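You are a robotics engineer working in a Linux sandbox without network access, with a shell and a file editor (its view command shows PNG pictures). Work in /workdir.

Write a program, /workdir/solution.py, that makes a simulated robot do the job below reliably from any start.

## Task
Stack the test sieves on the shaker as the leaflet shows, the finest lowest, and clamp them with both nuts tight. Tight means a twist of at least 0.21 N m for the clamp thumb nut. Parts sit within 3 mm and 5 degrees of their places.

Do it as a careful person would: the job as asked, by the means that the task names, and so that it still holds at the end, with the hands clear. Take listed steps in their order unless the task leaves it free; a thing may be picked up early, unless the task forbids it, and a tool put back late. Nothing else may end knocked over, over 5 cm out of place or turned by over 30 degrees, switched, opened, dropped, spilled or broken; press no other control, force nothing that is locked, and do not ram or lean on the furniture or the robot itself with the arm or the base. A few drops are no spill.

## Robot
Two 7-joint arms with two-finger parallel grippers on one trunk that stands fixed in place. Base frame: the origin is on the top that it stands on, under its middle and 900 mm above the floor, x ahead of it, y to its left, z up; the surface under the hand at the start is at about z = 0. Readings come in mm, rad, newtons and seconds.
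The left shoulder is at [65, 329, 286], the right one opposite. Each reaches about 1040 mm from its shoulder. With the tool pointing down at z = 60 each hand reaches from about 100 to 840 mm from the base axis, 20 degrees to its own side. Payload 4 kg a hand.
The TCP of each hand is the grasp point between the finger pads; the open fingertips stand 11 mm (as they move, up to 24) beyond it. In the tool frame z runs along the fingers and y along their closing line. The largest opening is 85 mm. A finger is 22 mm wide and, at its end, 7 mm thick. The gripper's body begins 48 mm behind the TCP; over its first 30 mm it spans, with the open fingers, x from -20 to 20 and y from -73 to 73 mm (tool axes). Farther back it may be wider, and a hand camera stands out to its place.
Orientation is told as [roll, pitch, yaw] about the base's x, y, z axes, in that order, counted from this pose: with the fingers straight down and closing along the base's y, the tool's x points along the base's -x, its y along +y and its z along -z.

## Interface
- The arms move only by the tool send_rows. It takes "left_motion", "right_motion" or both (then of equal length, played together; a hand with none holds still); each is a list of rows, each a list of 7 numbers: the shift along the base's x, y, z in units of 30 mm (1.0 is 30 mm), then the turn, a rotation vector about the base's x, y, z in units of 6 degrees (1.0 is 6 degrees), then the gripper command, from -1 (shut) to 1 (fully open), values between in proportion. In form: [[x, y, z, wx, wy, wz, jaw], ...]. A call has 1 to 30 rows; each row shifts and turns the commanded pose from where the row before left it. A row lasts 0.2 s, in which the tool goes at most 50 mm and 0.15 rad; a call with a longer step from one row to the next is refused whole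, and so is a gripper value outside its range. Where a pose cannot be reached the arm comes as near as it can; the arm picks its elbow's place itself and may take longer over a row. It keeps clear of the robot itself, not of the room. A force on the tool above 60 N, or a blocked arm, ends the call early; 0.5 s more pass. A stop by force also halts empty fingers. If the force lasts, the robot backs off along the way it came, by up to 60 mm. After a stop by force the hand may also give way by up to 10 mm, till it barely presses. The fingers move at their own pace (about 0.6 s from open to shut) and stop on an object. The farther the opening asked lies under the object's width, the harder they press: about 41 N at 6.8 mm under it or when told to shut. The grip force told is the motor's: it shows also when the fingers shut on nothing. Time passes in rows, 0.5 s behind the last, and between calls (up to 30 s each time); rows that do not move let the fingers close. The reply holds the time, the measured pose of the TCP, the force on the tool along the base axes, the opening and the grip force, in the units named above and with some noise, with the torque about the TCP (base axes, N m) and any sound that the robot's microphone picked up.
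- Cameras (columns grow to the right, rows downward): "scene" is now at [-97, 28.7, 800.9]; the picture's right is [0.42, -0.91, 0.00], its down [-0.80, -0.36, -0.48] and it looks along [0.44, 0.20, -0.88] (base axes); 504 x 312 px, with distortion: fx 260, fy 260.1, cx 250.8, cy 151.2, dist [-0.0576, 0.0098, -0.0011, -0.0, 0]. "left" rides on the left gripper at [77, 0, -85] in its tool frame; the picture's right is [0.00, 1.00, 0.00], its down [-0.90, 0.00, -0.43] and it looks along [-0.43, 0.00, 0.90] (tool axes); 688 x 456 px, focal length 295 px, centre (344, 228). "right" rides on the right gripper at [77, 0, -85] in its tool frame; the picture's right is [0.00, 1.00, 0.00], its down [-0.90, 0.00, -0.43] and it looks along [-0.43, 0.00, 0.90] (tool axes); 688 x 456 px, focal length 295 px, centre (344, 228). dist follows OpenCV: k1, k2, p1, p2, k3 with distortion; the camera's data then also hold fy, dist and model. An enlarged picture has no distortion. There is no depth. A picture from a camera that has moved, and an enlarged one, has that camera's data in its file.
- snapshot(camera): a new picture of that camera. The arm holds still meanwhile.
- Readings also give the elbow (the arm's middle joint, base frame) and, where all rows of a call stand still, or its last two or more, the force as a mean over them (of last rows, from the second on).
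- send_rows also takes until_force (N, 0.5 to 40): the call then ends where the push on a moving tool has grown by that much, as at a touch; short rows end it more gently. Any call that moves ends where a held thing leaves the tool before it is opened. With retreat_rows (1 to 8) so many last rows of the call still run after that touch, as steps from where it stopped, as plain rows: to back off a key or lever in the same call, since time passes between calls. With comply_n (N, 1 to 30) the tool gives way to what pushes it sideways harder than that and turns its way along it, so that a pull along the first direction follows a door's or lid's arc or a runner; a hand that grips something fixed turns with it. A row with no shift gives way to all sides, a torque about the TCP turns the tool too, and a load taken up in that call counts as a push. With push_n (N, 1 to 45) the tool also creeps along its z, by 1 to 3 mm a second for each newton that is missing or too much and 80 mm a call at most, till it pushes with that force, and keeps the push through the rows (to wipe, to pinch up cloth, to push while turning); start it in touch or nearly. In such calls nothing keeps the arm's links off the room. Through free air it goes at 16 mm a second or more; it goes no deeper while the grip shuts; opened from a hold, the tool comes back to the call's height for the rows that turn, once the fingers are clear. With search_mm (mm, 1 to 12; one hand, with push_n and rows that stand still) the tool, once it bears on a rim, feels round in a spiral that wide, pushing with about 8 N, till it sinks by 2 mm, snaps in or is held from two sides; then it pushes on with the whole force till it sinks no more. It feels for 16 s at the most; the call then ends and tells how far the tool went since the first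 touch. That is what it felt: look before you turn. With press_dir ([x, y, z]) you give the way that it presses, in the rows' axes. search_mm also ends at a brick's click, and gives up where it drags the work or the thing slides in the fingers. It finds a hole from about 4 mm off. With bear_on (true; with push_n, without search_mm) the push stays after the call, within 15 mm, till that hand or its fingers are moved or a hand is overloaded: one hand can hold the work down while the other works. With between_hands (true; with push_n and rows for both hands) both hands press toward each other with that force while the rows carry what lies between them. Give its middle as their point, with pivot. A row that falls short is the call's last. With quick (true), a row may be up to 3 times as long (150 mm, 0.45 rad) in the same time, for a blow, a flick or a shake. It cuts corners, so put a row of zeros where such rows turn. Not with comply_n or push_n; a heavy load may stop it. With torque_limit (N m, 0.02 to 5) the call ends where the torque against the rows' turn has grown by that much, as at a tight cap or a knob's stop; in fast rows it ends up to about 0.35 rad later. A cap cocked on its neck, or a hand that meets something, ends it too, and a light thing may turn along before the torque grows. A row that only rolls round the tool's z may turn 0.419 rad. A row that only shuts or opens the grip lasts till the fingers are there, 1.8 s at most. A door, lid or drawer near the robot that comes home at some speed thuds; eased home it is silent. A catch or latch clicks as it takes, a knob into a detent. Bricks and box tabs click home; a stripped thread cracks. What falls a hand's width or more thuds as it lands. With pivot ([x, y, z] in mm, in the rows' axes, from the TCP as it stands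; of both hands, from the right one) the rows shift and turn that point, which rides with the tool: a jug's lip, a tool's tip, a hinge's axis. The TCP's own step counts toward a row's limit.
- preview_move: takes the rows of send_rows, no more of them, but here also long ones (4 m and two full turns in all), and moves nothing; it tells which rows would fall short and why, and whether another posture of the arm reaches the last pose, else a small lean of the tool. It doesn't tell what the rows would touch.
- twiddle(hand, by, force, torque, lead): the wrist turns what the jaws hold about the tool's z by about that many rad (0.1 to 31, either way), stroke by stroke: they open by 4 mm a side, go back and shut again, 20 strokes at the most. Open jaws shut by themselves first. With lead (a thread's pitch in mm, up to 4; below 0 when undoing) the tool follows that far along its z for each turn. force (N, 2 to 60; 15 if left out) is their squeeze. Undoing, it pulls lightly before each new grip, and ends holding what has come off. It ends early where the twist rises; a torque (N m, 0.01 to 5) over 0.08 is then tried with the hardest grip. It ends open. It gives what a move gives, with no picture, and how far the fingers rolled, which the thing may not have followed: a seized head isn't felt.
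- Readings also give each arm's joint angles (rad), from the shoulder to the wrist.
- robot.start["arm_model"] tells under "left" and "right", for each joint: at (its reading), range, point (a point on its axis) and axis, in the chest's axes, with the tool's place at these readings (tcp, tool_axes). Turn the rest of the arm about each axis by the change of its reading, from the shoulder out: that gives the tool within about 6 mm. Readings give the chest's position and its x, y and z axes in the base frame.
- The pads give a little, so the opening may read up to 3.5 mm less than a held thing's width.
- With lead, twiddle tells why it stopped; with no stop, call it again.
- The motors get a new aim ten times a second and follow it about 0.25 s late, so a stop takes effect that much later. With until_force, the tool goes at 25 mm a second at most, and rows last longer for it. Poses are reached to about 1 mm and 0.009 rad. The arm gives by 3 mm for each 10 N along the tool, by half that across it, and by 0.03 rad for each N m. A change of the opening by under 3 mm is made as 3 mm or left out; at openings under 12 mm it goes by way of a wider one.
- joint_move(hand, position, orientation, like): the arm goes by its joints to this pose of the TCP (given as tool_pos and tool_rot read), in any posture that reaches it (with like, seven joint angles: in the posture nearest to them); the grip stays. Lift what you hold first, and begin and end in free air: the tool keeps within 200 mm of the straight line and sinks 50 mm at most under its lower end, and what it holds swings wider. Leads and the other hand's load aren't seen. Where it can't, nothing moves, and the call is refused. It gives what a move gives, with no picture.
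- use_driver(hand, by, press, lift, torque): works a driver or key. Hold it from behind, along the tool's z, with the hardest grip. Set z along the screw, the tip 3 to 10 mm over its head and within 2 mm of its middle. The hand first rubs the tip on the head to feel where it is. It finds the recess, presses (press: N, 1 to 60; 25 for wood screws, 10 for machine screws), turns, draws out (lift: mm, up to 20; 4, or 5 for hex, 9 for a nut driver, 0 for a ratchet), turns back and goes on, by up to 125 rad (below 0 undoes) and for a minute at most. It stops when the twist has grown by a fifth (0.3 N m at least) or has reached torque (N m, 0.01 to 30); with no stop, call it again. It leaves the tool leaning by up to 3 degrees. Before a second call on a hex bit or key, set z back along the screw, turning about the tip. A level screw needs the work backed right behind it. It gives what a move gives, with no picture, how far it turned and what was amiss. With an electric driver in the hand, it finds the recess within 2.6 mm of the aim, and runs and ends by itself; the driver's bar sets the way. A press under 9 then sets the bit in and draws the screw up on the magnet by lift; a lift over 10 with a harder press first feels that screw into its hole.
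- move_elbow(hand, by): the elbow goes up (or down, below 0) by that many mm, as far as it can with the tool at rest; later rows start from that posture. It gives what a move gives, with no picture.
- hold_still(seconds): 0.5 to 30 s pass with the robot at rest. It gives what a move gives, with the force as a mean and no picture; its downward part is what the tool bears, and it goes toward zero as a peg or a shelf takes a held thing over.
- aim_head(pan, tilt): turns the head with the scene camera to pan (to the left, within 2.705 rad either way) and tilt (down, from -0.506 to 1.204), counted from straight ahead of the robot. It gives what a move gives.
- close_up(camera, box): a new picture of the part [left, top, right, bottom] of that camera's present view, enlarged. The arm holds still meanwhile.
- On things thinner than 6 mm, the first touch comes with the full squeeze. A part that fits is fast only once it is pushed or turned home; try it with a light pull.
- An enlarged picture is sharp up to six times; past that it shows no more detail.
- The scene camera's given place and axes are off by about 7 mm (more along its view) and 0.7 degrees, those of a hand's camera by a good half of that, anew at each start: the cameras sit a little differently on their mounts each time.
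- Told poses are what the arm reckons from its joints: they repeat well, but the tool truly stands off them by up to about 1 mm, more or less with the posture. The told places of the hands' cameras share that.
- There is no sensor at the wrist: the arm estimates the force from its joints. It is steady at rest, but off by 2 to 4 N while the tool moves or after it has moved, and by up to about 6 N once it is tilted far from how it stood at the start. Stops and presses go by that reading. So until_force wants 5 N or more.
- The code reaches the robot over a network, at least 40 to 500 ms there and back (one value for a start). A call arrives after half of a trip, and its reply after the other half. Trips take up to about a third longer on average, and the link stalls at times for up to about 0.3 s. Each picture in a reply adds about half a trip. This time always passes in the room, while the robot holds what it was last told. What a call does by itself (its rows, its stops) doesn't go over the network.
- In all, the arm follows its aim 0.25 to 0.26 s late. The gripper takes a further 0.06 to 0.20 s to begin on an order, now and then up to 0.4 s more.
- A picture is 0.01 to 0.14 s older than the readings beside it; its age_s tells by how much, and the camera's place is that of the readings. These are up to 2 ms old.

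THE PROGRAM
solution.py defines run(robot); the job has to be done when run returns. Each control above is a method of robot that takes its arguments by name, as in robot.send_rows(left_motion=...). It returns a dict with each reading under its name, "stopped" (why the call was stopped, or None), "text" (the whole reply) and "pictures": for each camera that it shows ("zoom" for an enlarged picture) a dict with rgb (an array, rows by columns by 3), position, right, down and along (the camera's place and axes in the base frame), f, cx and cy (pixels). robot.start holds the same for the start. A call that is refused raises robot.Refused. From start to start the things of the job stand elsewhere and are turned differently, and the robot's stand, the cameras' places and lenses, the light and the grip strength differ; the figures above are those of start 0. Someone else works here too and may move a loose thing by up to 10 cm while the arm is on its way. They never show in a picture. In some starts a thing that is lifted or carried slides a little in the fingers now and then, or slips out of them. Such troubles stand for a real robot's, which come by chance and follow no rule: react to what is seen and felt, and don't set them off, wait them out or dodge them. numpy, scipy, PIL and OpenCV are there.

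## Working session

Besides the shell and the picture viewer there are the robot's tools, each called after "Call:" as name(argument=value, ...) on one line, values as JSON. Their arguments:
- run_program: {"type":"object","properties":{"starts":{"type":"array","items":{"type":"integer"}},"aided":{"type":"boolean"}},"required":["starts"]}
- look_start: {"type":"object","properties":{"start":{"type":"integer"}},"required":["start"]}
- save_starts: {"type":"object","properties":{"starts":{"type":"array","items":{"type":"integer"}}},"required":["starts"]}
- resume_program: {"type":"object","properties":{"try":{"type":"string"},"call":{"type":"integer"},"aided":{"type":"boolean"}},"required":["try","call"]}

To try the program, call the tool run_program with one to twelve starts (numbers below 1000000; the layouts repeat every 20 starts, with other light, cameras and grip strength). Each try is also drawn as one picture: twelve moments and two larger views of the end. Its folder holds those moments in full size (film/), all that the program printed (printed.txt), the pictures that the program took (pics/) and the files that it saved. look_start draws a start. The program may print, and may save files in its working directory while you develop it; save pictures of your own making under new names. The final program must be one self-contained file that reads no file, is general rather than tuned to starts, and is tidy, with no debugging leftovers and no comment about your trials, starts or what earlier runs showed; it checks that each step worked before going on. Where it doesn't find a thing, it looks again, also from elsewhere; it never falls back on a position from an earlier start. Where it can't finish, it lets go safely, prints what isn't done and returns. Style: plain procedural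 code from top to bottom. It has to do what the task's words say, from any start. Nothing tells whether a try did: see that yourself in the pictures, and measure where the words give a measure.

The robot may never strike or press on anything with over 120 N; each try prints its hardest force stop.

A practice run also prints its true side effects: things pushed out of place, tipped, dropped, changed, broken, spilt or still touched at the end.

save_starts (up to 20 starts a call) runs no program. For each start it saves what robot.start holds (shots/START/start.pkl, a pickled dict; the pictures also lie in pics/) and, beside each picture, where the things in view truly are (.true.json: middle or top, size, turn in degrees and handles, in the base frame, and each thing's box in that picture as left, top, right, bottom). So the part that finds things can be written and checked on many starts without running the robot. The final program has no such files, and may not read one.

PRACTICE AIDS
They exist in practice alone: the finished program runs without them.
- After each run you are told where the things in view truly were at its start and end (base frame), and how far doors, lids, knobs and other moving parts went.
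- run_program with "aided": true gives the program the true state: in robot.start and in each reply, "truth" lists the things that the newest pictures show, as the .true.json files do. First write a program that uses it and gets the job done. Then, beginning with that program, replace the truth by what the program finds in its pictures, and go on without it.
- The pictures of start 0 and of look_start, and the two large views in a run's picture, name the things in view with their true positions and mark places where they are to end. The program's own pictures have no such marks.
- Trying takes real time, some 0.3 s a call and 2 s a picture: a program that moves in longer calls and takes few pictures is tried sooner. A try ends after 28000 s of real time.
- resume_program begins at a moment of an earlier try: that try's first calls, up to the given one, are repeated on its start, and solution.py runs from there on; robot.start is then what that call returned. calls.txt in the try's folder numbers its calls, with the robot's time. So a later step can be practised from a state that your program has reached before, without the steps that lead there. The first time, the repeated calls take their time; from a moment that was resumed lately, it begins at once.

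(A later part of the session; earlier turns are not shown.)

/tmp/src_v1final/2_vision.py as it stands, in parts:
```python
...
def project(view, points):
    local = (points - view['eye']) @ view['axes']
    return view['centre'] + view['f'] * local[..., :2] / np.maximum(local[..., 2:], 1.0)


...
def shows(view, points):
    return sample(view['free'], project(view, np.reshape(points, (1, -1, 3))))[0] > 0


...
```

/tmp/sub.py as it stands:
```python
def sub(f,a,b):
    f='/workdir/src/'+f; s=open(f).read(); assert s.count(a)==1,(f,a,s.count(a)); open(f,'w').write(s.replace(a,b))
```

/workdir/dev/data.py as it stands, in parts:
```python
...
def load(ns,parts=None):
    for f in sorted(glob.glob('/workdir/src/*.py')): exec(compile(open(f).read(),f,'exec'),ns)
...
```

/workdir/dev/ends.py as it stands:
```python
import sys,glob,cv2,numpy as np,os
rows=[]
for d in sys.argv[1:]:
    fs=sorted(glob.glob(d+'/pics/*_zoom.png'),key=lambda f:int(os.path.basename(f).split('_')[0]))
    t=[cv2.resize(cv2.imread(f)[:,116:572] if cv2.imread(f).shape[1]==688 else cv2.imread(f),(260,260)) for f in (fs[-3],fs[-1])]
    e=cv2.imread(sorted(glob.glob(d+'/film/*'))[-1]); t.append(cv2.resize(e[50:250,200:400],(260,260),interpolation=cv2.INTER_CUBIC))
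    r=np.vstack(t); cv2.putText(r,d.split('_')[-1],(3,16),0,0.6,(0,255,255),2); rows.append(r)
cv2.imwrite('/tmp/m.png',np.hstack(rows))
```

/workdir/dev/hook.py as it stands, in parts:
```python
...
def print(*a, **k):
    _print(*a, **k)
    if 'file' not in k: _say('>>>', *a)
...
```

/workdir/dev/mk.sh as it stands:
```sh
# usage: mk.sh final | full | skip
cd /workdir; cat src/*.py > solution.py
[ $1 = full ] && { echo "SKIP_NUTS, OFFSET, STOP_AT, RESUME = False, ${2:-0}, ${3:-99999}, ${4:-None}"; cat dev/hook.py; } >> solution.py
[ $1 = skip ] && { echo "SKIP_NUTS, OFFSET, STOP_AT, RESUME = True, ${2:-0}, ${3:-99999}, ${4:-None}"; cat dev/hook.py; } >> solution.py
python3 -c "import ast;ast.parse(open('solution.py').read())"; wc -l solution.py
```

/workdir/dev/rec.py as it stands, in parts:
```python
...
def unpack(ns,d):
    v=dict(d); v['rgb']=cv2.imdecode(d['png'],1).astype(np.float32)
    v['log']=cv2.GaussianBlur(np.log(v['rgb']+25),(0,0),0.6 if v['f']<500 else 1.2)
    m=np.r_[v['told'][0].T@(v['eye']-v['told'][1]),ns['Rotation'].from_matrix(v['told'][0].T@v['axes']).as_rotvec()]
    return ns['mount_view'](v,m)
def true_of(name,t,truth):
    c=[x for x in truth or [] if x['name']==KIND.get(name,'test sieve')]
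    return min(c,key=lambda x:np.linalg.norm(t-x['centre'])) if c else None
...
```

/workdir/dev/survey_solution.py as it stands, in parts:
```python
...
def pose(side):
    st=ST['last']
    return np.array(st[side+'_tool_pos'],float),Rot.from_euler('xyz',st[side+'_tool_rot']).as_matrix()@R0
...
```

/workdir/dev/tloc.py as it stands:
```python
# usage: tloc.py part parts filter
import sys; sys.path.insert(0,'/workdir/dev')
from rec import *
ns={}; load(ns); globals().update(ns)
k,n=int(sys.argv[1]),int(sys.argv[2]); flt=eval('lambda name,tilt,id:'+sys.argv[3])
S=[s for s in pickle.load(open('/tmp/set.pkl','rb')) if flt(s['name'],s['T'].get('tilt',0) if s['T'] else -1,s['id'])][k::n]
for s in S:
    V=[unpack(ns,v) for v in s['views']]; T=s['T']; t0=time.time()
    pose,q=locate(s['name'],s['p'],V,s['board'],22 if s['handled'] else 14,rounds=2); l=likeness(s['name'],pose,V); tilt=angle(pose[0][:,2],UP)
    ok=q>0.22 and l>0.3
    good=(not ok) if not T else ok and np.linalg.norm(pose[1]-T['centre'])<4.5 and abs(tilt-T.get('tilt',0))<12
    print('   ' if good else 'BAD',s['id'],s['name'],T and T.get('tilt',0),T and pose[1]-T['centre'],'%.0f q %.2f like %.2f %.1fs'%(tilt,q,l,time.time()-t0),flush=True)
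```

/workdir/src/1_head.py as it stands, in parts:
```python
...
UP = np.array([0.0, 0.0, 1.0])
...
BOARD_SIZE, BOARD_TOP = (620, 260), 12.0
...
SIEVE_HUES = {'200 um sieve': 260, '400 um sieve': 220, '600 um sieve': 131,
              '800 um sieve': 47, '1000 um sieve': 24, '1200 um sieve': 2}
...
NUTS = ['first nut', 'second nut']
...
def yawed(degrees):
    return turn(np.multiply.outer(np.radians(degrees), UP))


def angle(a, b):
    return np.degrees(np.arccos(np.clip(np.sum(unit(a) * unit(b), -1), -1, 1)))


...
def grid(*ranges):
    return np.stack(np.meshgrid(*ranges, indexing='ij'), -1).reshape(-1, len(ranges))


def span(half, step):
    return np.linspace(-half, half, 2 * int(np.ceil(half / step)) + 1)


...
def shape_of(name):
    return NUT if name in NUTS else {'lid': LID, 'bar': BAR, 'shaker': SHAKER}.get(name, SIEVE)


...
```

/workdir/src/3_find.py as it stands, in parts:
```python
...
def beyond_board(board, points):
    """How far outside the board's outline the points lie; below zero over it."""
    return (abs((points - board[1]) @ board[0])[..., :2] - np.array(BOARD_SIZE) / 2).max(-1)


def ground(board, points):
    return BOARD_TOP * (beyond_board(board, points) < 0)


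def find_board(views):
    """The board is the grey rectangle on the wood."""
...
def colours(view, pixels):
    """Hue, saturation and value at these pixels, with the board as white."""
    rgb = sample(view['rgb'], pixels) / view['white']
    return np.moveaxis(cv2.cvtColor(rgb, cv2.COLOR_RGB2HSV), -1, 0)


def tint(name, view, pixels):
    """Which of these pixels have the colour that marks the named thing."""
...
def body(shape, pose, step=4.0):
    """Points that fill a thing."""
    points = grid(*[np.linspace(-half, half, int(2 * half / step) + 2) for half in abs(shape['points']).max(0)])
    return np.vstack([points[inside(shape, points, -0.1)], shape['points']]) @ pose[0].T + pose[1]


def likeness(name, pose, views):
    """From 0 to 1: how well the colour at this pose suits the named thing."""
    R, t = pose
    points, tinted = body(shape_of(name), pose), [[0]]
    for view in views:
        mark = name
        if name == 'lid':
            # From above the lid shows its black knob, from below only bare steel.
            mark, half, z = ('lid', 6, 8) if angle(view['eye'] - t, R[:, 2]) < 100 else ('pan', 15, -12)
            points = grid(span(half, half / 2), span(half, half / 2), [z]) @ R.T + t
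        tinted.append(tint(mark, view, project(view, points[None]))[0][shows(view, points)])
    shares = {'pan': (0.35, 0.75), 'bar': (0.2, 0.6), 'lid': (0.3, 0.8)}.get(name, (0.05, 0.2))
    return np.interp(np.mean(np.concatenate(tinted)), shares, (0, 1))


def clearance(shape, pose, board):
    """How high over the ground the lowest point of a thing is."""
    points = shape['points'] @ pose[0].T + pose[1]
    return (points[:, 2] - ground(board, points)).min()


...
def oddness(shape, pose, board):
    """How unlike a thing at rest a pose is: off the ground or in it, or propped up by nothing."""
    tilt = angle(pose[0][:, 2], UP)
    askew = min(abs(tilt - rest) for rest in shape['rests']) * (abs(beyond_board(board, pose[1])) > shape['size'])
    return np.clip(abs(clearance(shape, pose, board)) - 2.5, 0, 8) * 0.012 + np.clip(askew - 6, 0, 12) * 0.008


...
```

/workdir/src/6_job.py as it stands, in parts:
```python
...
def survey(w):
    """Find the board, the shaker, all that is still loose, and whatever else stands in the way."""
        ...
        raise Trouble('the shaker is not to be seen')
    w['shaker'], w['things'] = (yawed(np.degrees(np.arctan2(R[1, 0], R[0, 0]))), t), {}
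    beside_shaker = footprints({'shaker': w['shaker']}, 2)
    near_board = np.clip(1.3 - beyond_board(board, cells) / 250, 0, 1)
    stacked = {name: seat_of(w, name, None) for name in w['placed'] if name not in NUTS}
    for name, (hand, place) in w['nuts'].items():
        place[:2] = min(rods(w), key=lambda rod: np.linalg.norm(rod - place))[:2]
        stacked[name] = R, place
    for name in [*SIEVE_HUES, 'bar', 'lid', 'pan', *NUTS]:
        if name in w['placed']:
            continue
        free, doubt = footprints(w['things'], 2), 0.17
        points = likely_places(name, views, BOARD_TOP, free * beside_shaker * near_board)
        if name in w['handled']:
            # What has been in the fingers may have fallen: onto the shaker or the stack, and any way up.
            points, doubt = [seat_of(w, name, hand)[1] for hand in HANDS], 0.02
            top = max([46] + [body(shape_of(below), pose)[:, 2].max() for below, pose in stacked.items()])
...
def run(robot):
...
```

View /tmp/m.png

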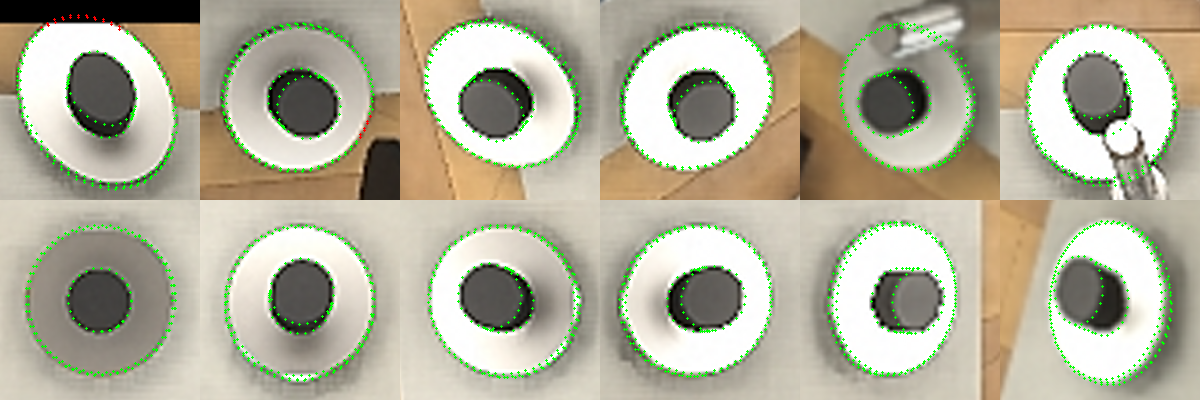

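```bash
cd /workdir; cp -r src /tmp/src_v2a; cat > /tmp/e1.py <<'E'
import sys; sys.path.insert(0,'/tmp')
from sub import sub
f='/workdir/src/3_find.py'
sub(f,'''def ground(board, points):
    return BOARD_TOP * (beyond_board(board, points) < 0)


''','')
sub(f,'''def likeness(name, pose, views):
    """From 0 to 1: how well the colour at this pose suits the named thing."""
    R, t = pose
    points, tinted = body(shape_of(name), pose), [[0]]
    for view in views:
        mark = name
        if name == 'lid':
            # From above the lid shows its black knob, from below only bare steel.
            mark, half, z = ('lid', 6, 8) if angle(view['eye'] - t, R[:, 2]) < 100 else ('pan', 15, -12)
            points = grid(span(half, half / 2), span(half, half / 2), [z]) @ R.T + t
        tinted.append(tint(mark, view, project(view, points[None]))[0][shows(view, points)])
    shares''','''def tinted(name, view, points):
    """For those of the points that the view shows, whether they have the colour of the named thing."""
    return tint(name, view, project(view, points[None]))[0][shows(view, points)]


def lid_marks(view, pose):
    """Which points in the lid's middle look right. From below that is bare steel. From above it is the knob: black
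    or, where its gloss catches the light, still far darker than the steel round it."""
    R, t = pose
    if angle(view['eye'] - t, R[:, 2]) > 100:
        return tinted('pan', view, grid(span(15, 7.5), span(15, 7.5), [-12]) @ R.T + t)
    knob = grid(span(6, 3), span(6, 3), [8]) @ R.T + t
    rim = (yawed(np.arange(0, 360, 15)) @ [24, 0, -2]) @ R.T + t
    _, saturation, value = colours(view, project(view, knob[None]))[:, 0]
    steel = np.median(colours(view, project(view, rim[None]))[2])
    return ((saturation < 0.35) & (value < max(0.55, 0.6 * steel)))[shows(view, knob)]


def likeness(name, pose, views):
    """From 0 to 1: how well the colour at this pose suits the named thing."""
    points = body(shape_of(name), pose)
    marks = [lid_marks(view, pose) if name == 'lid' else tinted(name, view, points) for view in views]
    shares''')
sub(f,"np.mean(np.concatenate(tinted))","np.mean(np.concatenate([[0], *marks]))")
sub(f,'''def clearance(shape, pose, board):
    """How high over the ground the lowest point of a thing is."""
    points = shape['points'] @ pose[0].T + pose[1]
    return (points[:, 2] - ground(board, points)).min()''','''def clearance(shape, pose, board, margin=0):
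    """How high over the ground the lowest point of a thing is, with so many mm of the board's edge left out."""
    points = shape['points'] @ pose[0].T + pose[1]
    return (points[:, 2] - BOARD_TOP * (beyond_board(board, points) < -margin)).min()''')
sub(f,'''    return np.clip(abs(clearance(shape, pose, board)) - 2.5, 0, 8) * 0.012 + np.clip(askew - 6, 0, 12) * 0.008''',
'''    gap, sunk = abs(clearance(shape, pose, board)), -clearance(shape, pose, board, 8)
    return np.clip(gap - 2.5, 0, 8) * 0.012 + max(sunk - 7, 0) * 0.03 + np.clip(askew - 6, 0, 12) * 0.008''')
sub('/workdir/src/6_job.py',"[*SIEVE_HUES, 'bar', 'lid', 'pan', *NUTS]","[*SIEVE_HUES, 'bar', 'pan', 'lid', *NUTS]")
E
python3 /tmp/e1.py; grep -n "ground(" src/*.py; tail -25 dev/hook.py; cat dev/rec.py; for d in runs/*/; do [ -f $d/rec.pkl ] && echo -n "$(basename $d) "; done
```

```text
src/3_find.py:63:def ground(board, points):
src/3_find.py:133:    return (points[:, 2] - ground(board, points)).min()
src/5_plan.py:51:def height_over_ground(w, points, R, t):
src/5_plan.py:106:            rise = np.maximum(1.5 - height_over_ground(w, both, R, t), 0)
src/5_plan.py:202:        t_all[:, 2] -= height_over_ground(w, points, R_all, t_all)
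    _D.setdefault('states', {})[_D.get('calls', 0)] = _pk.loads(_pk.dumps({**_state(w), 'clutter': w.get('clutter'), 'lens': {h: {**p, 'rgb': np.zeros((456, 688, 0))} for h, p in w['lens'].items()}}))
    return _stl(w)
_sl = sight_level
def sight_level(shape, *a):
    r = _sl(shape, *a)
    if shape is SIEVE: _D['fits'] = _D['fits'][-9:]
    return r
if OFFSET:
    _ms = measure_seat
    def measure_seat(w, hand, name, seat):
        R, t = _ms(w, hand, name, seat); _D['k'] = _D.get('k', 0) + 1
        return R, t + yawed(137 * _D['k']) @ [OFFSET, 0, 0]
def run(robot):
    try:
        _run(_Robot(robot))
    except SystemExit:
        pass
    except Exception:
        _say(_tb.format_exc()); raise
    finally:
        T = _D['tiles']
        for i in range(0, len(T), 40):
            t = T[i:i + 40]; t = t + [np.zeros_like(t[0])] * (-len(t) % 8)
            cv2.imwrite('sheet%d.jpg' % (i // 40), np.vstack([np.hstack(t[j:j + 8]) for j in range(0, len(t), 8)])[..., ::-1], [cv2.IMWRITE_JPEG_QUALITY, 93])
        _pk.dump({'rec': _D['rec'], 'surveys': _D.get('surveys'), 'states': _D.get('states')}, open('rec.pkl', 'wb'))
import sys; sys.path.insert(0,'/workdir/dev')
from data import *
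import cv2
KIND={'pan':'catch pan','lid':'sieve lid','bar':'clamp bar','first nut':'clamp thumb nut','second nut':'clamp thumb nut','shaker':'sieve shaker'}
def unpack(ns,d):
    v=dict(d); v['rgb']=cv2.imdecode(d['png'],1).astype(np.float32)
    v['log']=cv2.GaussianBlur(np.log(v['rgb']+25),(0,0),0.6 if v['f']<500 else 1.2)
    m=np.r_[v['told'][0].T@(v['eye']-v['told'][1]),ns['Rotation'].from_matrix(v['told'][0].T@v['axes']).as_rotvec()]
    return ns['mount_view'](v,m)
def true_of(name,t,truth):
    c=[x for x in truth or [] if x['name']==KIND.get(name,'test sieve')]
    return min(c,key=lambda x:np.linalg.norm(t-x['centre'])) if c else None
def big(ns,shape,pose,v,size=400,dots=True):
    R,t=pose; s=v['rgb'].shape[0]/2; c=np.array(v['rgb'].shape[1::-1])/2; k=2*s/size
    im=cv2.warpAffine(v['rgb'],np.array([[k,0,c[0]-s],[0,k,c[1]-s]]),(size,size),flags=cv2.WARP_INVERSE_MAP|cv2.INTER_CUBIC).clip(0,255).astype(np.uint8)
    P,_,seen=ns['outline'](shape,(v['eye']-t)[None]@R); W=(P[0]@R.T+t)[seen[0]]
    if dots:
        for u,ok in zip((ns['project'](v,W)-c+s)/k,ns['shows'](v,W)):
            if ok: cv2.circle(im,(int(round(u[0])),int(round(u[1]))),1,(0,255,0),-1)
    return im
011_start20 011_start23 011_start38 015_start51 015_start58 016_start60 016_start61 016_start63 016_start66 018_start62 018_start64 018_start65 018_start67 018_start68 018_start69 018_start70 018_start71 018_start72 018_start73 019_start73 023_start68 023_start69 023_start72 023_start73 024_start74 024_start75 024_start76 024_start77 024_start78 024_start79 025_start78 026_start503 026_start510 030_start96 031_start91 032_start601 032_start604 032_start607 032_start613 Traceback (most recent call last):
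  File "/tmp/e1.py", line 4, in <module>
    sub(f,'''def ground(board, points):
    ~~~^^^^^^^^^^^^^^^^^^^^^^^^^^^^^^^^
        return BOARD_TOP * (beyond_board(board, points) < 0)
        ^^^^^^^^^^^^^^^^^^^^^^^^^^^^^^^^^^^^^^^^^^^^^^^^^^^^
    
    
    
    
    ''','')
    ^^^^^^^
  File "/tmp/sub.py", line 2, in sub
    f='/workdir/src/'+f; s=open(f).read(); assert s.count(a)==1,(f,a,s.count(a)); open(f,'w').write(s.replace(a,b))
                           ~~~~^^^
FileNotFoundError: [Errno 2] No such file or directory: '/workdir/src//workdir/src/3_find.py'
```

```bash
cd /workdir; sed -i "s#/workdir/src/3_find.py#3_find.py#; s#/workdir/src/6_job.py#6_job.py#" /tmp/e1.py; python3 /tmp/e1.py && bash dev/mk.sh final
cat > dev/tsurv.py <<'E'
# replay recorded surveys through the present survey(): tsurv.py part parts run...
import sys; sys.path.insert(0,'/workdir/dev')
import os; os.environ['OMP_NUM_THREADS']=os.environ['OPENBLAS_NUM_THREADS']='1'
from rec import *
cv2.setNumThreads(1)
ns={}; load(ns); angle=ns['angle']; UP=ns['UP']
jobs=[]
for d in sys.argv[3:]:
    S=pickle.load(open(d+'/rec.pkl','rb')).get('surveys') or []
    jobs+=[(d,k) for k in range(len(S))]
cand=ns['candidates']; got={}
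def candidates(name,*a):
    got[name]=cand(name,*a); return got[name]
ns['candidates']=candidates
for d,k in jobs[int(sys.argv[1])::int(sys.argv[2])]:
    S=pickle.load(open(d+'/rec.pkl','rb'))['surveys']; s=S[k]; w=s['w']
    if not w.get('white') or 'board' not in w: continue
    for p in s['views']:
        p['axes']=p['told'][0]@ns['turn'](w['mount'][p['hand']][3:]); p['eye']=p['told'][1]+p['told'][0]@w['mount'][p['hand']][:3]
    V=[unpack(ns,p) for p in s['views']]; ns['look_around']=lambda w: V
    w.setdefault('fixtures',ns['plane'](0,2.0)[S[0]['clutter']>0]); w.setdefault('wrong',{})
    w['placed']=[n for n in w['placed']]
    T={}
    for v in s['views']:
        for x in v['truth'] or []: T[x['name'],tuple(np.round(np.array(x['centre'])/4))]=x
    got.clear(); t0=time.time(); ns['survey'](w); out=[]
    for n in got:
        p=w['things'].get(n)
        if p is None: out.append('MISSING '+n); continue
        x=true_of(n,p[1],list(T.values())); e=np.linalg.norm(p[1]-x['centre']); tilt=angle(p[0][:,2],UP); dt=abs(tilt-x.get('tilt',0))
        m=sorted([(np.linalg.norm(q[1]-p[1])>12,-v) for q,v in got[n]])
        own=-m[0][1]; other=max([-v for far,v in m if far]+[0])
        if e>9 or dt>30: out.append('BAD %s err %.0f tilt %.0f true %.0f m %.2f'%(n,e,tilt,x.get('tilt',0),own))
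        elif n in('pan','lid'): out.append('%s %.2f/%.2f'%(n,own,other))
    print(d[5:],k,'%.0fs'%(time.time()-t0),' | '.join(out),flush=True)
E
R="runs/032_start601 runs/032_start604 runs/032_start607 runs/032_start613 runs/030_start96 runs/031_start91"
(timeout 560 python3 dev/tsurv.py 0 2 $R > /tmp/s0.txt 2>&1 &  timeout 560 python3 dev/tsurv.py 1 2 $R > /tmp/s1.txt 2>&1; wait); cat /tmp/s0.txt /tmp/s1.txt | sort
```

```text
1506 solution.py
032_start601 0 59s pan 0.45/0.00 | lid 0.60/0.15
032_start601 1 59s pan 0.41/0.12 | lid 0.58/0.18
032_start601 2 64s pan 0.47/0.13 | lid 0.53/0.00
032_start601 3 63s pan 0.55/0.21 | lid 0.58/0.19
032_start601 4 56s pan 0.50/0.13 | lid 0.56/0.22
032_start601 5 53s lid 0.56/0.00
032_start601 6 60s lid 0.64/0.23
032_start604 0 51s pan 0.47/0.22 | lid 0.38/0.24
032_start604 1 56s pan 0.32/0.18 | lid 0.60/0.14
032_start604 2 52s lid 0.34/0.21
032_start604 3 64s lid 0.48/0.22
032_start604 4 65s BAD 400 um sieve err 10 tilt 6 true 25 m 0.19 | lid 0.51/0.26
032_start604 5 60s lid 0.49/0.22
032_start607 0 50s pan 0.54/0.00 | lid 0.60/0.25
032_start607 1 54s pan 0.54/0.14 | lid 0.57/0.15
032_start607 2 52s lid 0.55/0.17
032_start607 3 50s lid 0.51/0.15
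032_start607 4 61s lid 0.53/0.25
```

```bash
cd /workdir; grep " survey  " runs/032_start604/log.txt | cut -c1-150
R="runs/032_start613 runs/030_start96 runs/031_start91 runs/026_start503 runs/026_start510"
(timeout 570 python3 dev/tsurv.py 0 2 $R > /tmp/s0.txt 2>&1 &  timeout 570 python3 dev/tsurv.py 1 2 $R > /tmp/s1.txt 2>&1; wait); cat /tmp/s0.txt /tmp/s1.txt | sort
```

```text
   134 c64 survey  200  [437. 157.  24.] 0 | 400  [ 199. -173.   12.] 6 | 600  [308. 288.  25.] 3 | 800  [ 419. -134.   24.] 11 | 1000 [350. 167.  25.
   380 c160 survey  200  [437. 157.  25.] 1 | 400  [ 197. -174.   19.] 30 | 600  [308. 288.  26.] 1 | 800  [ 419. -134.   24.] 11 | 1000 [350. 167.  2
   674 c286 survey  200  [ 303. -181.   24.] 3 | 400  [ 198. -173.   20.] 30 | 600  [308. 288.  25.] 2 | 800  [ 420. -134.   24.] 2 | 1000 [350. 167. 
   968 c416 survey  400  [ 197. -173.   19.] 29 | 600  [308. 288.  25.] 2 | 800  [ 420. -134.   25.] 4 | 1000 [341. 157.  25.] 1 | 1200 [ 320. -247.  
  1203 c509 survey  400  [ 199. -173.   12.] 6 | 600  [308. 288.  26.] 1 | 800  [ 420. -133.   25.] 3 | 1000 [340. 157.  25.] 5 | 1200 [ 320. -247.   
  1446 c605 survey  400  [ 197. -174.   20.] 29 | 600  [308. 288.  25.] 3 | 800  [ 420. -133.   25.] 2 | 1000 [341. 157.  26.] 2 | 1200 [ 320. -246.  
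030_start96 0 48s lid 0.39/0.16
030_start96 1 47s lid 0.37/0.17
030_start96 10 57s lid 0.38/0.22
030_start96 11 51s lid 0.43/0.21
030_start96 2 53s lid 0.38/0.24
030_start96 3 49s lid 0.41/0.17
030_start96 4 42s lid 0.35/0.18
030_start96 5 47s lid 0.39/0.23
030_start96 6 51s lid 0.39/0.23
030_start96 7 47s lid 0.40/0.20
030_start96 8 49s lid 0.40/0.23
030_start96 9 45s lid 0.42/0.18
031_start91 0 53s lid 0.42/0.17
031_start91 1 49s lid 0.42/0.16
032_start613 0 56s pan 0.41/0.00 | lid 0.52/0.26
032_start613 1 60s pan 0.44/0.15 | lid 0.54/0.13
032_start613 2 59s lid 0.49/0.24
032_start613 3 59s lid 0.52/0.24
032_start613 4 69s lid 0.55/0.18
032_start613 5 72s lid 0.53/0.25
```

```bash
cd /workdir; export OMP_NUM_THREADS=1 OPENBLAS_NUM_THREADS=1; (timeout 560 python3 dev/tloc.py 0 2 "True" > /tmp/l0.txt 2>&1 & timeout 560 python3 dev/tloc.py 1 2 "True" > /tmp/l1.txt 2>&1; wait); cat /tmp/l0.txt /tmp/l1.txt | wc -l; grep -h "BAD\|Error" /tmp/l0.txt /tmp/l1.txt | cut -c1-220; tail -2 /tmp/l0.txt | cut -c1-220; bash dev/mk.sh final; awk 'length>120' solution.py | wc -l; md5sum solution.py; cp solution.py /tmp/final_v2.py
```

```text
119
BAD 016_start66#12 200 um sieve None None 0 q 0.64 like 1.00 0.9s
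    030_start96#2 lid 141 [ 0.19  0.99 -1.61] 141 q 0.35 like 1.00 2.7s
    030_start96#4 lid 141 [0.32 0.52 0.14] 141 q 0.31 like 1.00 2.8s
1506 solution.py
0
1df0f12c85e39aeb50322aa9ec478cd6  solution.py
```

Call:
run_program(starts=[100,101,102,103,104])

```text
start 100: the program ran to its end; ended at 1372 s after 653 calls; force stops 0; side effects: none; picture: runs/033_start100/film.png
truly, at the start (base frame, mm): sieve shaker middle [394.0, 78.0, 123.0], turned -131.0 degrees; catch pan middle [435.0, -227.0, 25.0], turned 67.0 degrees; test sieve middle [415.0, 230.0, 25.0], turned -90.0 degrees; test sieve middle [262.0, -96.0, 25.0], turned 136.0 degrees; test sieve middle [307.0, 364.0, 25.0], turned -157.0 degrees; test sieve middle [394.0, -94.0, 25.0], turned 12.0 degrees; test sieve middle [323.0, 230.0, 25.0], turned -10.0 degrees; test sieve middle [313.0, -196.0, 25.0], turned -81.0 degrees; sieve lid middle [402.0, 353.0, 24.0], turned -119.0 degrees; clamp bar middle [250.0, 80.0, 25.0], turned -90.0 degrees; clamp thumb nut middle [171.0, 338.0, 8.0], turned 24.0 degrees; clamp thumb nut middle [193.0, -209.0, 10.0], turned 27.0 degrees; print key middle [593.0, -60.0, 79.0], slid to -0.0 (shut 0.0, open 3.0); sieve board middle [335.0, 80.0, 10.0], turned -90.0 degrees; label printer cover middle [661.0, -20.0, 91.0], turned to -0.0 degrees (shut 0.0, open 95.0); sieve stack leaflet middle [606.0, 281.0, 133.0], turned -90.0 degrees
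truly, at the end (base frame, mm): sieve shaker middle [394.0, 78.0, 123.0], turned -132.0 degrees; catch pan middle [394.0, 78.0, 59.0], turned -86.0 degrees; test sieve middle [394.0, 78.0, 79.0], turned 37.0 degrees; test sieve middle [394.0, 78.0, 99.0], turned 94.0 degrees; test sieve middle [394.0, 77.0, 119.0], turned 119.0 degrees; test sieve middle [394.0, 77.0, 139.0], turned 142.0 degrees; test sieve middle [395.0, 77.0, 159.0], turned 117.0 degrees; test sieve middle [395.0, 77.0, 179.0], turned 23.0 degrees; sieve lid middle [395.0, 77.0, 198.0], turned -99.0 degrees; clamp bar middle [394.0, 77.0, 215.0], turned 49.0 degrees; clamp thumb nut middle [356.0, 34.0, 228.0], turned -163.0 degrees; clamp thumb nut middle [433.0, 121.0, 228.0], turned 109.0 degrees; probe thermometer middle [248.0, 543.0, 9.0], turned -100.0 degrees; sample pouch middle [320.0, -545.0, 6.0]; teal t-shirt middle [98.0, 834.0, 32.0], its own corners (two of the hem, then the upper outer ends) [[19.0, 829.0, 1.0], [91.0, 839.0, 1.0], [147.0, 736.0, 1.0], [43.0, 911.0, 1.0]], the middle of its top edge [182.0, 812.0, 5.0], 20% lying open; cup of grounds middle [370.0, 580.0, 33.0], turned -90.0 degrees
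truly, parts that move: print key slides from 0 (shut) to 3 (open) mm: -0 at the start, -0 to -0 on the way, -0 at the end; label printer cover turns from 0 (shut) to 95 (open) degrees: -0 at the start, -0 to -0 on the way, -0 at the end; sealer jaw turns from -24 (shut) to 0 (open) degrees: -24 at the start, -24 to -24 on the way, -24 at the end; grinder crank turns from 0 (shut) to 360 (open) degrees: -0 at the start, -0 to -0 on the way, -0 at the end; sealer timer dial turns from 0 (shut) to 100 (open) degrees: 0 at the start, 0 to 0 on the way, 0 at the end
The sieves are stacked and both nuts are tight.

start 101: the program ran to its end; ended at 1946 s after 906 calls; force stops 0; side effects: none; picture: runs/033_start101/film.png
truly, at the start (base frame, mm): sieve shaker middle [350.0, -20.0, 123.0], turned -90.0 degrees; catch pan middle [300.0, -186.0, 25.0], turned 75.0 degrees; test sieve middle [420.0, 154.0, 25.0], turned 82.0 degrees; test sieve middle [384.0, -193.0, 25.0], turned -95.0 degrees; test sieve middle [194.0, 182.0, 22.0], turned 15.0 degrees; test sieve middle [207.0, -263.0, 25.0], turned 145.0 degrees; test sieve middle [323.0, 130.0, 25.0], turned -10.0 degrees; test sieve middle [214.0, -174.0, 25.0], turned 2.0 degrees; sieve lid middle [461.0, -39.0, 24.0], turned -107.0 degrees; clamp bar middle [250.0, -20.0, 25.0], turned -90.0 degrees; clamp thumb nut middle [243.0, 115.0, 20.0], turned -90.0 degrees; clamp thumb nut middle [181.0, -378.0, 8.0], turned 72.0 degrees; print key middle [593.0, -160.0, 79.0], slid to -0.0 (shut 0.0, open 3.0); label printer cover middle [661.0, -120.0, 91.0], turned to -0.0 degrees (shut 0.0, open 95.0); sieve stack leaflet middle [625.0, 178.0, 133.0], turned -89.0 degrees; sealer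 jaw middle [640.0, -451.0, 160.0], turned to -24.0 degrees (shut -24.0, open 0.0)
truly, at the end (base frame, mm): sieve shaker middle [350.0, -20.0, 123.0], turned -90.0 degrees; catch pan middle [350.0, -20.0, 59.0], turned -112.0 degrees; test sieve middle [350.0, -20.0, 79.0], turned 142.0 degrees; test sieve middle [350.0, -20.0, 99.0], turned -23.0 degrees; test sieve middle [350.0, -20.0, 119.0], turned -31.0 degrees; test sieve middle [351.0, -21.0, 139.0], turned 31.0 degrees; test sieve middle [350.0, -20.0, 159.0], turned -174.0 degrees; test sieve middle [350.0, -20.0, 179.0], turned 37.0 degrees; sieve lid middle [351.0, -20.0, 198.0], turned -55.0 degrees; clamp bar middle [350.0, -20.0, 215.0], turned -90.0 degrees; clamp thumb nut middle [350.0, 38.0, 228.0], turned -51.0 degrees; clamp thumb nut middle [350.0, -78.0, 228.0], turned 110.0 degrees; teal t-shirt middle [98.0, 734.0, 32.0], its own corners (two of the hem, then the upper outer ends) [[19.0, 729.0, 1.0], [91.0, 739.0, 1.0], [147.0, 636.0, 1.0], [43.0, 811.0, 1.0]], the middle of its top edge [182.0, 712.0, 5.0], 20% lying open; bench brush middle [250.0, 670.0, 7.0], turned -82.0 degrees; probe thermometer middle [249.0, 443.0, 9.0], turned -100.0 degrees; sample pouch middle [320.0, -645.0, 6.0]
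truly, parts that move: print key slides from 0 (shut) to 3 (open) mm: -0 at the start, -0 to -0 on the way, -0 at the end; label printer cover turns from 0 (shut) to 95 (open) degrees: -0 at the start, -0 to -0 on the way, -0 at the end; sealer jaw turns from -24 (shut) to 0 (open) degrees: -24 at the start, -24 to -24 on the way, -24 at the end; grinder crank turns from 0 (shut) to 360 (open) degrees: -0 at the start, -0 to -0 on the way, -0 at the end; sealer timer dial turns from 0 (shut) to 100 (open) degrees: 0 at the start, 0 to 0 on the way, 0 at the end
Trouble: the 200 um sieve has been moved
Trouble: the first nut slipped out of the fingers
Trouble: the second nut slipped out of the fingers
The sieves are stacked and both nuts are tight.

start 102: the program ran to its end; ended at 1714 s after 808 calls; force stops 1, the hardest at 76 N; side effects: none; picture: runs/033_start102/film.png
truly, at the start (base frame, mm): sieve shaker middle [350.0, 80.0, 123.0], turned -90.0 degrees; catch pan middle [363.0, -66.0, 25.0], turned -75.0 degrees; test sieve middle [439.0, 252.0, 25.0], turned -55.0 degrees; test sieve middle [211.0, -57.0, 25.0], turned 17.0 degrees; test sieve middle [303.0, 340.0, 25.0], turned 97.0 degrees; test sieve middle [452.0, -39.0, 25.0], turned 32.0 degrees; test sieve middle [323.0, 230.0, 25.0], turned -10.0 degrees; test sieve middle [327.0, -223.0, 25.0], turned -167.0 degrees; sieve lid middle [440.0, 349.0, 24.0], turned -108.0 degrees; clamp bar middle [250.0, 80.0, 25.0], turned -90.0 degrees; clamp thumb nut middle [235.0, 238.0, 20.0], turned -32.0 degrees; clamp thumb nut middle [235.0, -195.0, 20.0], turned -90.0 degrees; roasted bean jar middle [410.0, 450.0, 50.0], turned -90.0 degrees; sieve stack leaflet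 middle [636.0, 309.0, 133.0], turned -83.0 degrees; print key middle [593.0, -60.0, 79.0], slid to -0.0 (shut 0.0, open 3.0); sieve board middle [335.0, 80.0, 10.0], turned -90.0 degrees
truly, at the end (base frame, mm): sieve shaker middle [350.0, 80.0, 123.0], turned -90.0 degrees; catch pan middle [351.0, 80.0, 59.0], turned -71.0 degrees; test sieve middle [351.0, 81.0, 79.0], turned -153.0 degrees; test sieve middle [351.0, 81.0, 99.0], turned -98.0 degrees; test sieve middle [351.0, 80.0, 119.0], turned 152.0 degrees; test sieve middle [351.0, 80.0, 139.0], turned 39.0 degrees; test sieve middle [351.0, 80.0, 159.0], turned 12.0 degrees; test sieve middle [351.0, 80.0, 179.0], turned 92.0 degrees; sieve lid middle [351.0, 81.0, 198.0], turned -28.0 degrees; clamp bar middle [351.0, 79.0, 215.0], turned -90.0 degrees; clamp thumb nut middle [351.0, 22.0, 228.0], turned 20.0 degrees; clamp thumb nut middle [350.0, 138.0, 228.0], turned -45.0 degrees; probe thermometer middle [248.0, 543.0, 9.0], turned -100.0 degrees; sample pouch middle [320.0, -545.0, 6.0]; teal t-shirt middle [98.0, 834.0, 32.0], its own corners (two of the hem, then the upper outer ends) [[19.0, 829.0, 1.0], [91.0, 839.0, 1.0], [147.0, 736.0, 1.0], [43.0, 911.0, 1.0]], the middle of its top edge [182.0, 812.0, 5.0], 20% lying open; cup of grounds middle [370.0, 580.0, 33.0], turned -90.0 degrees
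truly, parts that move: print key slides from 0 (shut) to 3 (open) mm: -0 at the start, -0 to -0 on the way, -0 at the end; label printer cover turns from 0 (shut) to 95 (open) degrees: -0 at the start, -0 to -0 on the way, -0 at the end; sealer jaw turns from -24 (shut) to 0 (open) degrees: -24 at the start, -24 to -24 on the way, -24 at the end; grinder crank turns from 0 (shut) to 360 (open) degrees: -0 at the start, -0 to -0 on the way, -0 at the end; sealer timer dial turns from 0 (shut) to 100 (open) degrees: 0 at the start, 0 to 0 on the way, 0 at the end
Trouble: the second nut slipped out of the fingers
Trouble: the right arm was stopped in row 5 (right hand): the force on the tool passed its limit at 76 N (the readings are from after the stop); the commanded pose is now the measured one
The sieves are stacked and both nuts are tight.

start 103: the program ran to its end; ended at 1709 s after 728 calls; force stops 0; side effects: none; picture: runs/033_start103/film.png
truly, at the start (base frame, mm): sieve shaker middle [350.0, -20.0, 123.0], turned -90.0 degrees; catch pan middle [330.0, -187.0, 25.0], turned -176.0 degrees; test sieve middle [353.0, 233.0, 25.0], turned -68.0 degrees; test sieve middle [423.0, -168.0, 25.0], turned -35.0 degrees; test sieve middle [249.0, 133.0, 25.0], turned -173.0 degrees; test sieve middle [230.0, -157.0, 25.0], turned -44.0 degrees; test sieve middle [463.0, 39.0, 25.0], turned -22.0 degrees; test sieve middle [307.0, -310.0, 25.0], turned 108.0 degrees; sieve lid middle [446.0, 218.0, 24.0], turned 59.0 degrees; clamp bar middle [250.0, -20.0, 25.0], turned -90.0 degrees; clamp thumb nut middle [221.0, 304.0, 10.0], turned -115.0 degrees; clamp thumb nut middle [213.0, -357.0, 8.0], turned -177.0 degrees; sealer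 jaw middle [640.0, -451.0, 160.0], turned to -24.0 degrees (shut -24.0, open 0.0); print key middle [593.0, -160.0, 79.0], slid to -0.0 (shut 0.0, open 3.0); sieve stack leaflet middle [618.0, 174.0, 133.0], turned -88.0 degrees; roasted bean jar middle [410.0, 350.0, 50.0], turned -90.0 degrees
truly, at the end (base frame, mm): sieve shaker middle [350.0, -20.0, 123.0], turned -90.0 degrees; catch pan middle [350.0, -20.0, 59.0], turned 152.0 degrees; test sieve middle [350.0, -20.0, 79.0], turned -50.0 degrees; test sieve middle [349.0, -20.0, 99.0], turned 50.0 degrees; test sieve middle [350.0, -20.0, 119.0], turned 54.0 degrees; test sieve middle [350.0, -20.0, 139.0], turned -3.0 degrees; test sieve middle [350.0, -20.0, 159.0], turned -122.0 degrees; test sieve middle [350.0, -20.0, 179.0], turned -155.0 degrees; sieve lid middle [351.0, -21.0, 198.0], turned 144.0 degrees; clamp bar middle [351.0, -20.0, 215.0], turned -90.0 degrees; clamp thumb nut middle [350.0, -78.0, 228.0], turned -165.0 degrees; clamp thumb nut middle [350.0, 38.0, 228.0], turned -25.0 degrees; teal t-shirt middle [98.0, 734.0, 32.0], its own corners (two of the hem, then the upper outer ends) [[19.0, 729.0, 1.0], [91.0, 739.0, 1.0], [147.0, 636.0, 1.0], [43.0, 811.0, 1.0]], the middle of its top edge [182.0, 712.0, 5.0], 20% lying open; bench brush middle [250.0, 670.0, 7.0], turned -82.0 degrees; probe thermometer middle [249.0, 443.0, 9.0], turned -100.0 degrees; sample pouch middle [320.0, -645.0, 6.0]
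truly, parts that move: sealer jaw turns from -24 (shut) to 0 (open) degrees: -24 at the start, -24 to -24 on the way, -24 at the end; print key slides from 0 (shut) to 3 (open) mm: -0 at the start, -0 to -0 on the way, -0 at the end; label printer cover turns from 0 (shut) to 95 (open) degrees: -0 at the start, -0 to -0 on the way, -0 at the end; grinder crank turns from 0 (shut) to 360 (open) degrees: -0 at the start, -0 to -0 on the way, -0 at the end; sealer timer dial turns from 0 (shut) to 100 (open) degrees: 0 at the start, 0 to 0 on the way, 0 at the end
Trouble: the lid has been moved
The sieves are stacked and both nuts are tight.

start 104: the program ran to its end; ended at 2067 s after 898 calls; force stops 0; side effects: none; picture: runs/033_start104/film.png
truly, at the start (base frame, mm): sieve shaker middle [350.0, 30.0, 123.0], turned -90.0 degrees; catch pan middle [427.0, -278.0, 25.0], turned 108.0 degrees; test sieve middle [436.0, 156.0, 25.0], turned 96.0 degrees; test sieve middle [196.0, -174.0, 22.0], turned -139.0 degrees; test sieve middle [307.0, 287.0, 25.0], turned -12.0 degrees; test sieve middle [419.0, -134.0, 25.0], turned 141.0 degrees; test sieve middle [349.0, 166.0, 25.0], turned 105.0 degrees; test sieve middle [318.0, -241.0, 25.0], turned -124.0 degrees; sieve lid middle [420.0, 311.0, 24.0], turned -104.0 degrees; clamp bar middle [250.0, 30.0, 25.0], turned -90.0 degrees; clamp thumb nut middle [169.0, 289.0, 8.0], turned 77.0 degrees; clamp thumb nut middle [209.0, -268.0, 20.0], turned -161.0 degrees; print key middle [593.0, -110.0, 79.0], slid to -0.0 (shut 0.0, open 3.0); label printer cover middle [661.0, -70.0, 91.0], turned to -0.0 degrees (shut 0.0, open 95.0); label printer middle [610.0, -70.0, 51.0],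 turned -90.0 degrees; roasted bean jar middle [410.0, 400.0, 50.0], turned -90.0 degrees
truly, at the end (base frame, mm): sieve shaker middle [350.0, 30.0, 123.0], turned -90.0 degrees; catch pan middle [350.0, 29.0, 59.0], turned 11.0 degrees; test sieve middle [350.0, 29.0, 79.0], turned 129.0 degrees; test sieve middle [350.0, 29.0, 99.0], turned -108.0 degrees; test sieve middle [350.0, 29.0, 119.0], turned 139.0 degrees; test sieve middle [350.0, 28.0, 139.0], turned -55.0 degrees; test sieve middle [349.0, 28.0, 159.0], turned -26.0 degrees; test sieve middle [349.0, 28.0, 179.0], turned -26.0 degrees; sieve lid middle [349.0, 28.0, 198.0], turned 59.0 degrees; clamp bar middle [350.0, 30.0, 215.0], turned -90.0 degrees; clamp thumb nut middle [350.0, -28.0, 228.0], turned 141.0 degrees; clamp thumb nut middle [350.0, 88.0, 228.0], turned 116.0 degrees; probe thermometer middle [249.0, 493.0, 9.0], turned -100.0 degrees; teal t-shirt middle [98.0, 784.0, 32.0], its own corners (two of the hem, then the upper outer ends) [[19.0, 779.0, 1.0], [91.0, 789.0, 1.0], [147.0, 686.0, 1.0], [43.0, 861.0, 1.0]], the middle of its top edge [182.0, 762.0, 5.0], 20% lying open; bench brush middle [250.0, 720.0, 7.0], turned -82.0 degrees; sample pouch middle [320.0, -595.0, 6.0]
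truly, parts that move: print key slides from 0 (shut) to 3 (open) mm: -0 at the start, -0 to -0 on the way, -0 at the end; label printer cover turns from 0 (shut) to 95 (open) degrees: -0 at the start, -0 to -0 on the way, -0 at the end; sealer jaw turns from -24 (shut) to 0 (open) degrees: -24 at the start, -24 to -24 on the way, -24 at the end; grinder crank turns from 0 (shut) to 360 (open) degrees: -0 at the start, -0 to -0 on the way, -0 at the end; sealer timer dial turns from 0 (shut) to 100 (open) degrees: 0 at the start, 0 to 0 on the way, 0 at the end
Trouble: the pan has been moved
Trouble: the first nut slipped out of the fingers
While backing off: the right arm was stopped in row 1 (right hand): the held thing left the tool; the commanded pose is now the measured one
The sieves are stacked and both nuts are tight.
```

```bash
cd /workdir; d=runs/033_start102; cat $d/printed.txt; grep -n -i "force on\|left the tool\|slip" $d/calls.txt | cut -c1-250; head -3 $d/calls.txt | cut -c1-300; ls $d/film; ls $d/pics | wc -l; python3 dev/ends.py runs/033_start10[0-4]
```

```text
Trouble: the second nut slipped out of the fingers
Trouble: the right arm was stopped in row 5 (right hand): the force on the tool passed its limit at 76 N (the readings are from after the stop); the commanded pose is now the measured one
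The sieves are stacked and both nuts are tight.
1 0.8 s send_rows
2 13.8 s joint_move
3 18.3 s joint_move
00_0s.png
01_49s.png
02_98s.png
03_174s.png
04_243s.png
05_383s.png
06_527s.png
07_834s.png
08_1018s.png
09_1214s.png
10_1526s.png
11_1714s.png
356
```

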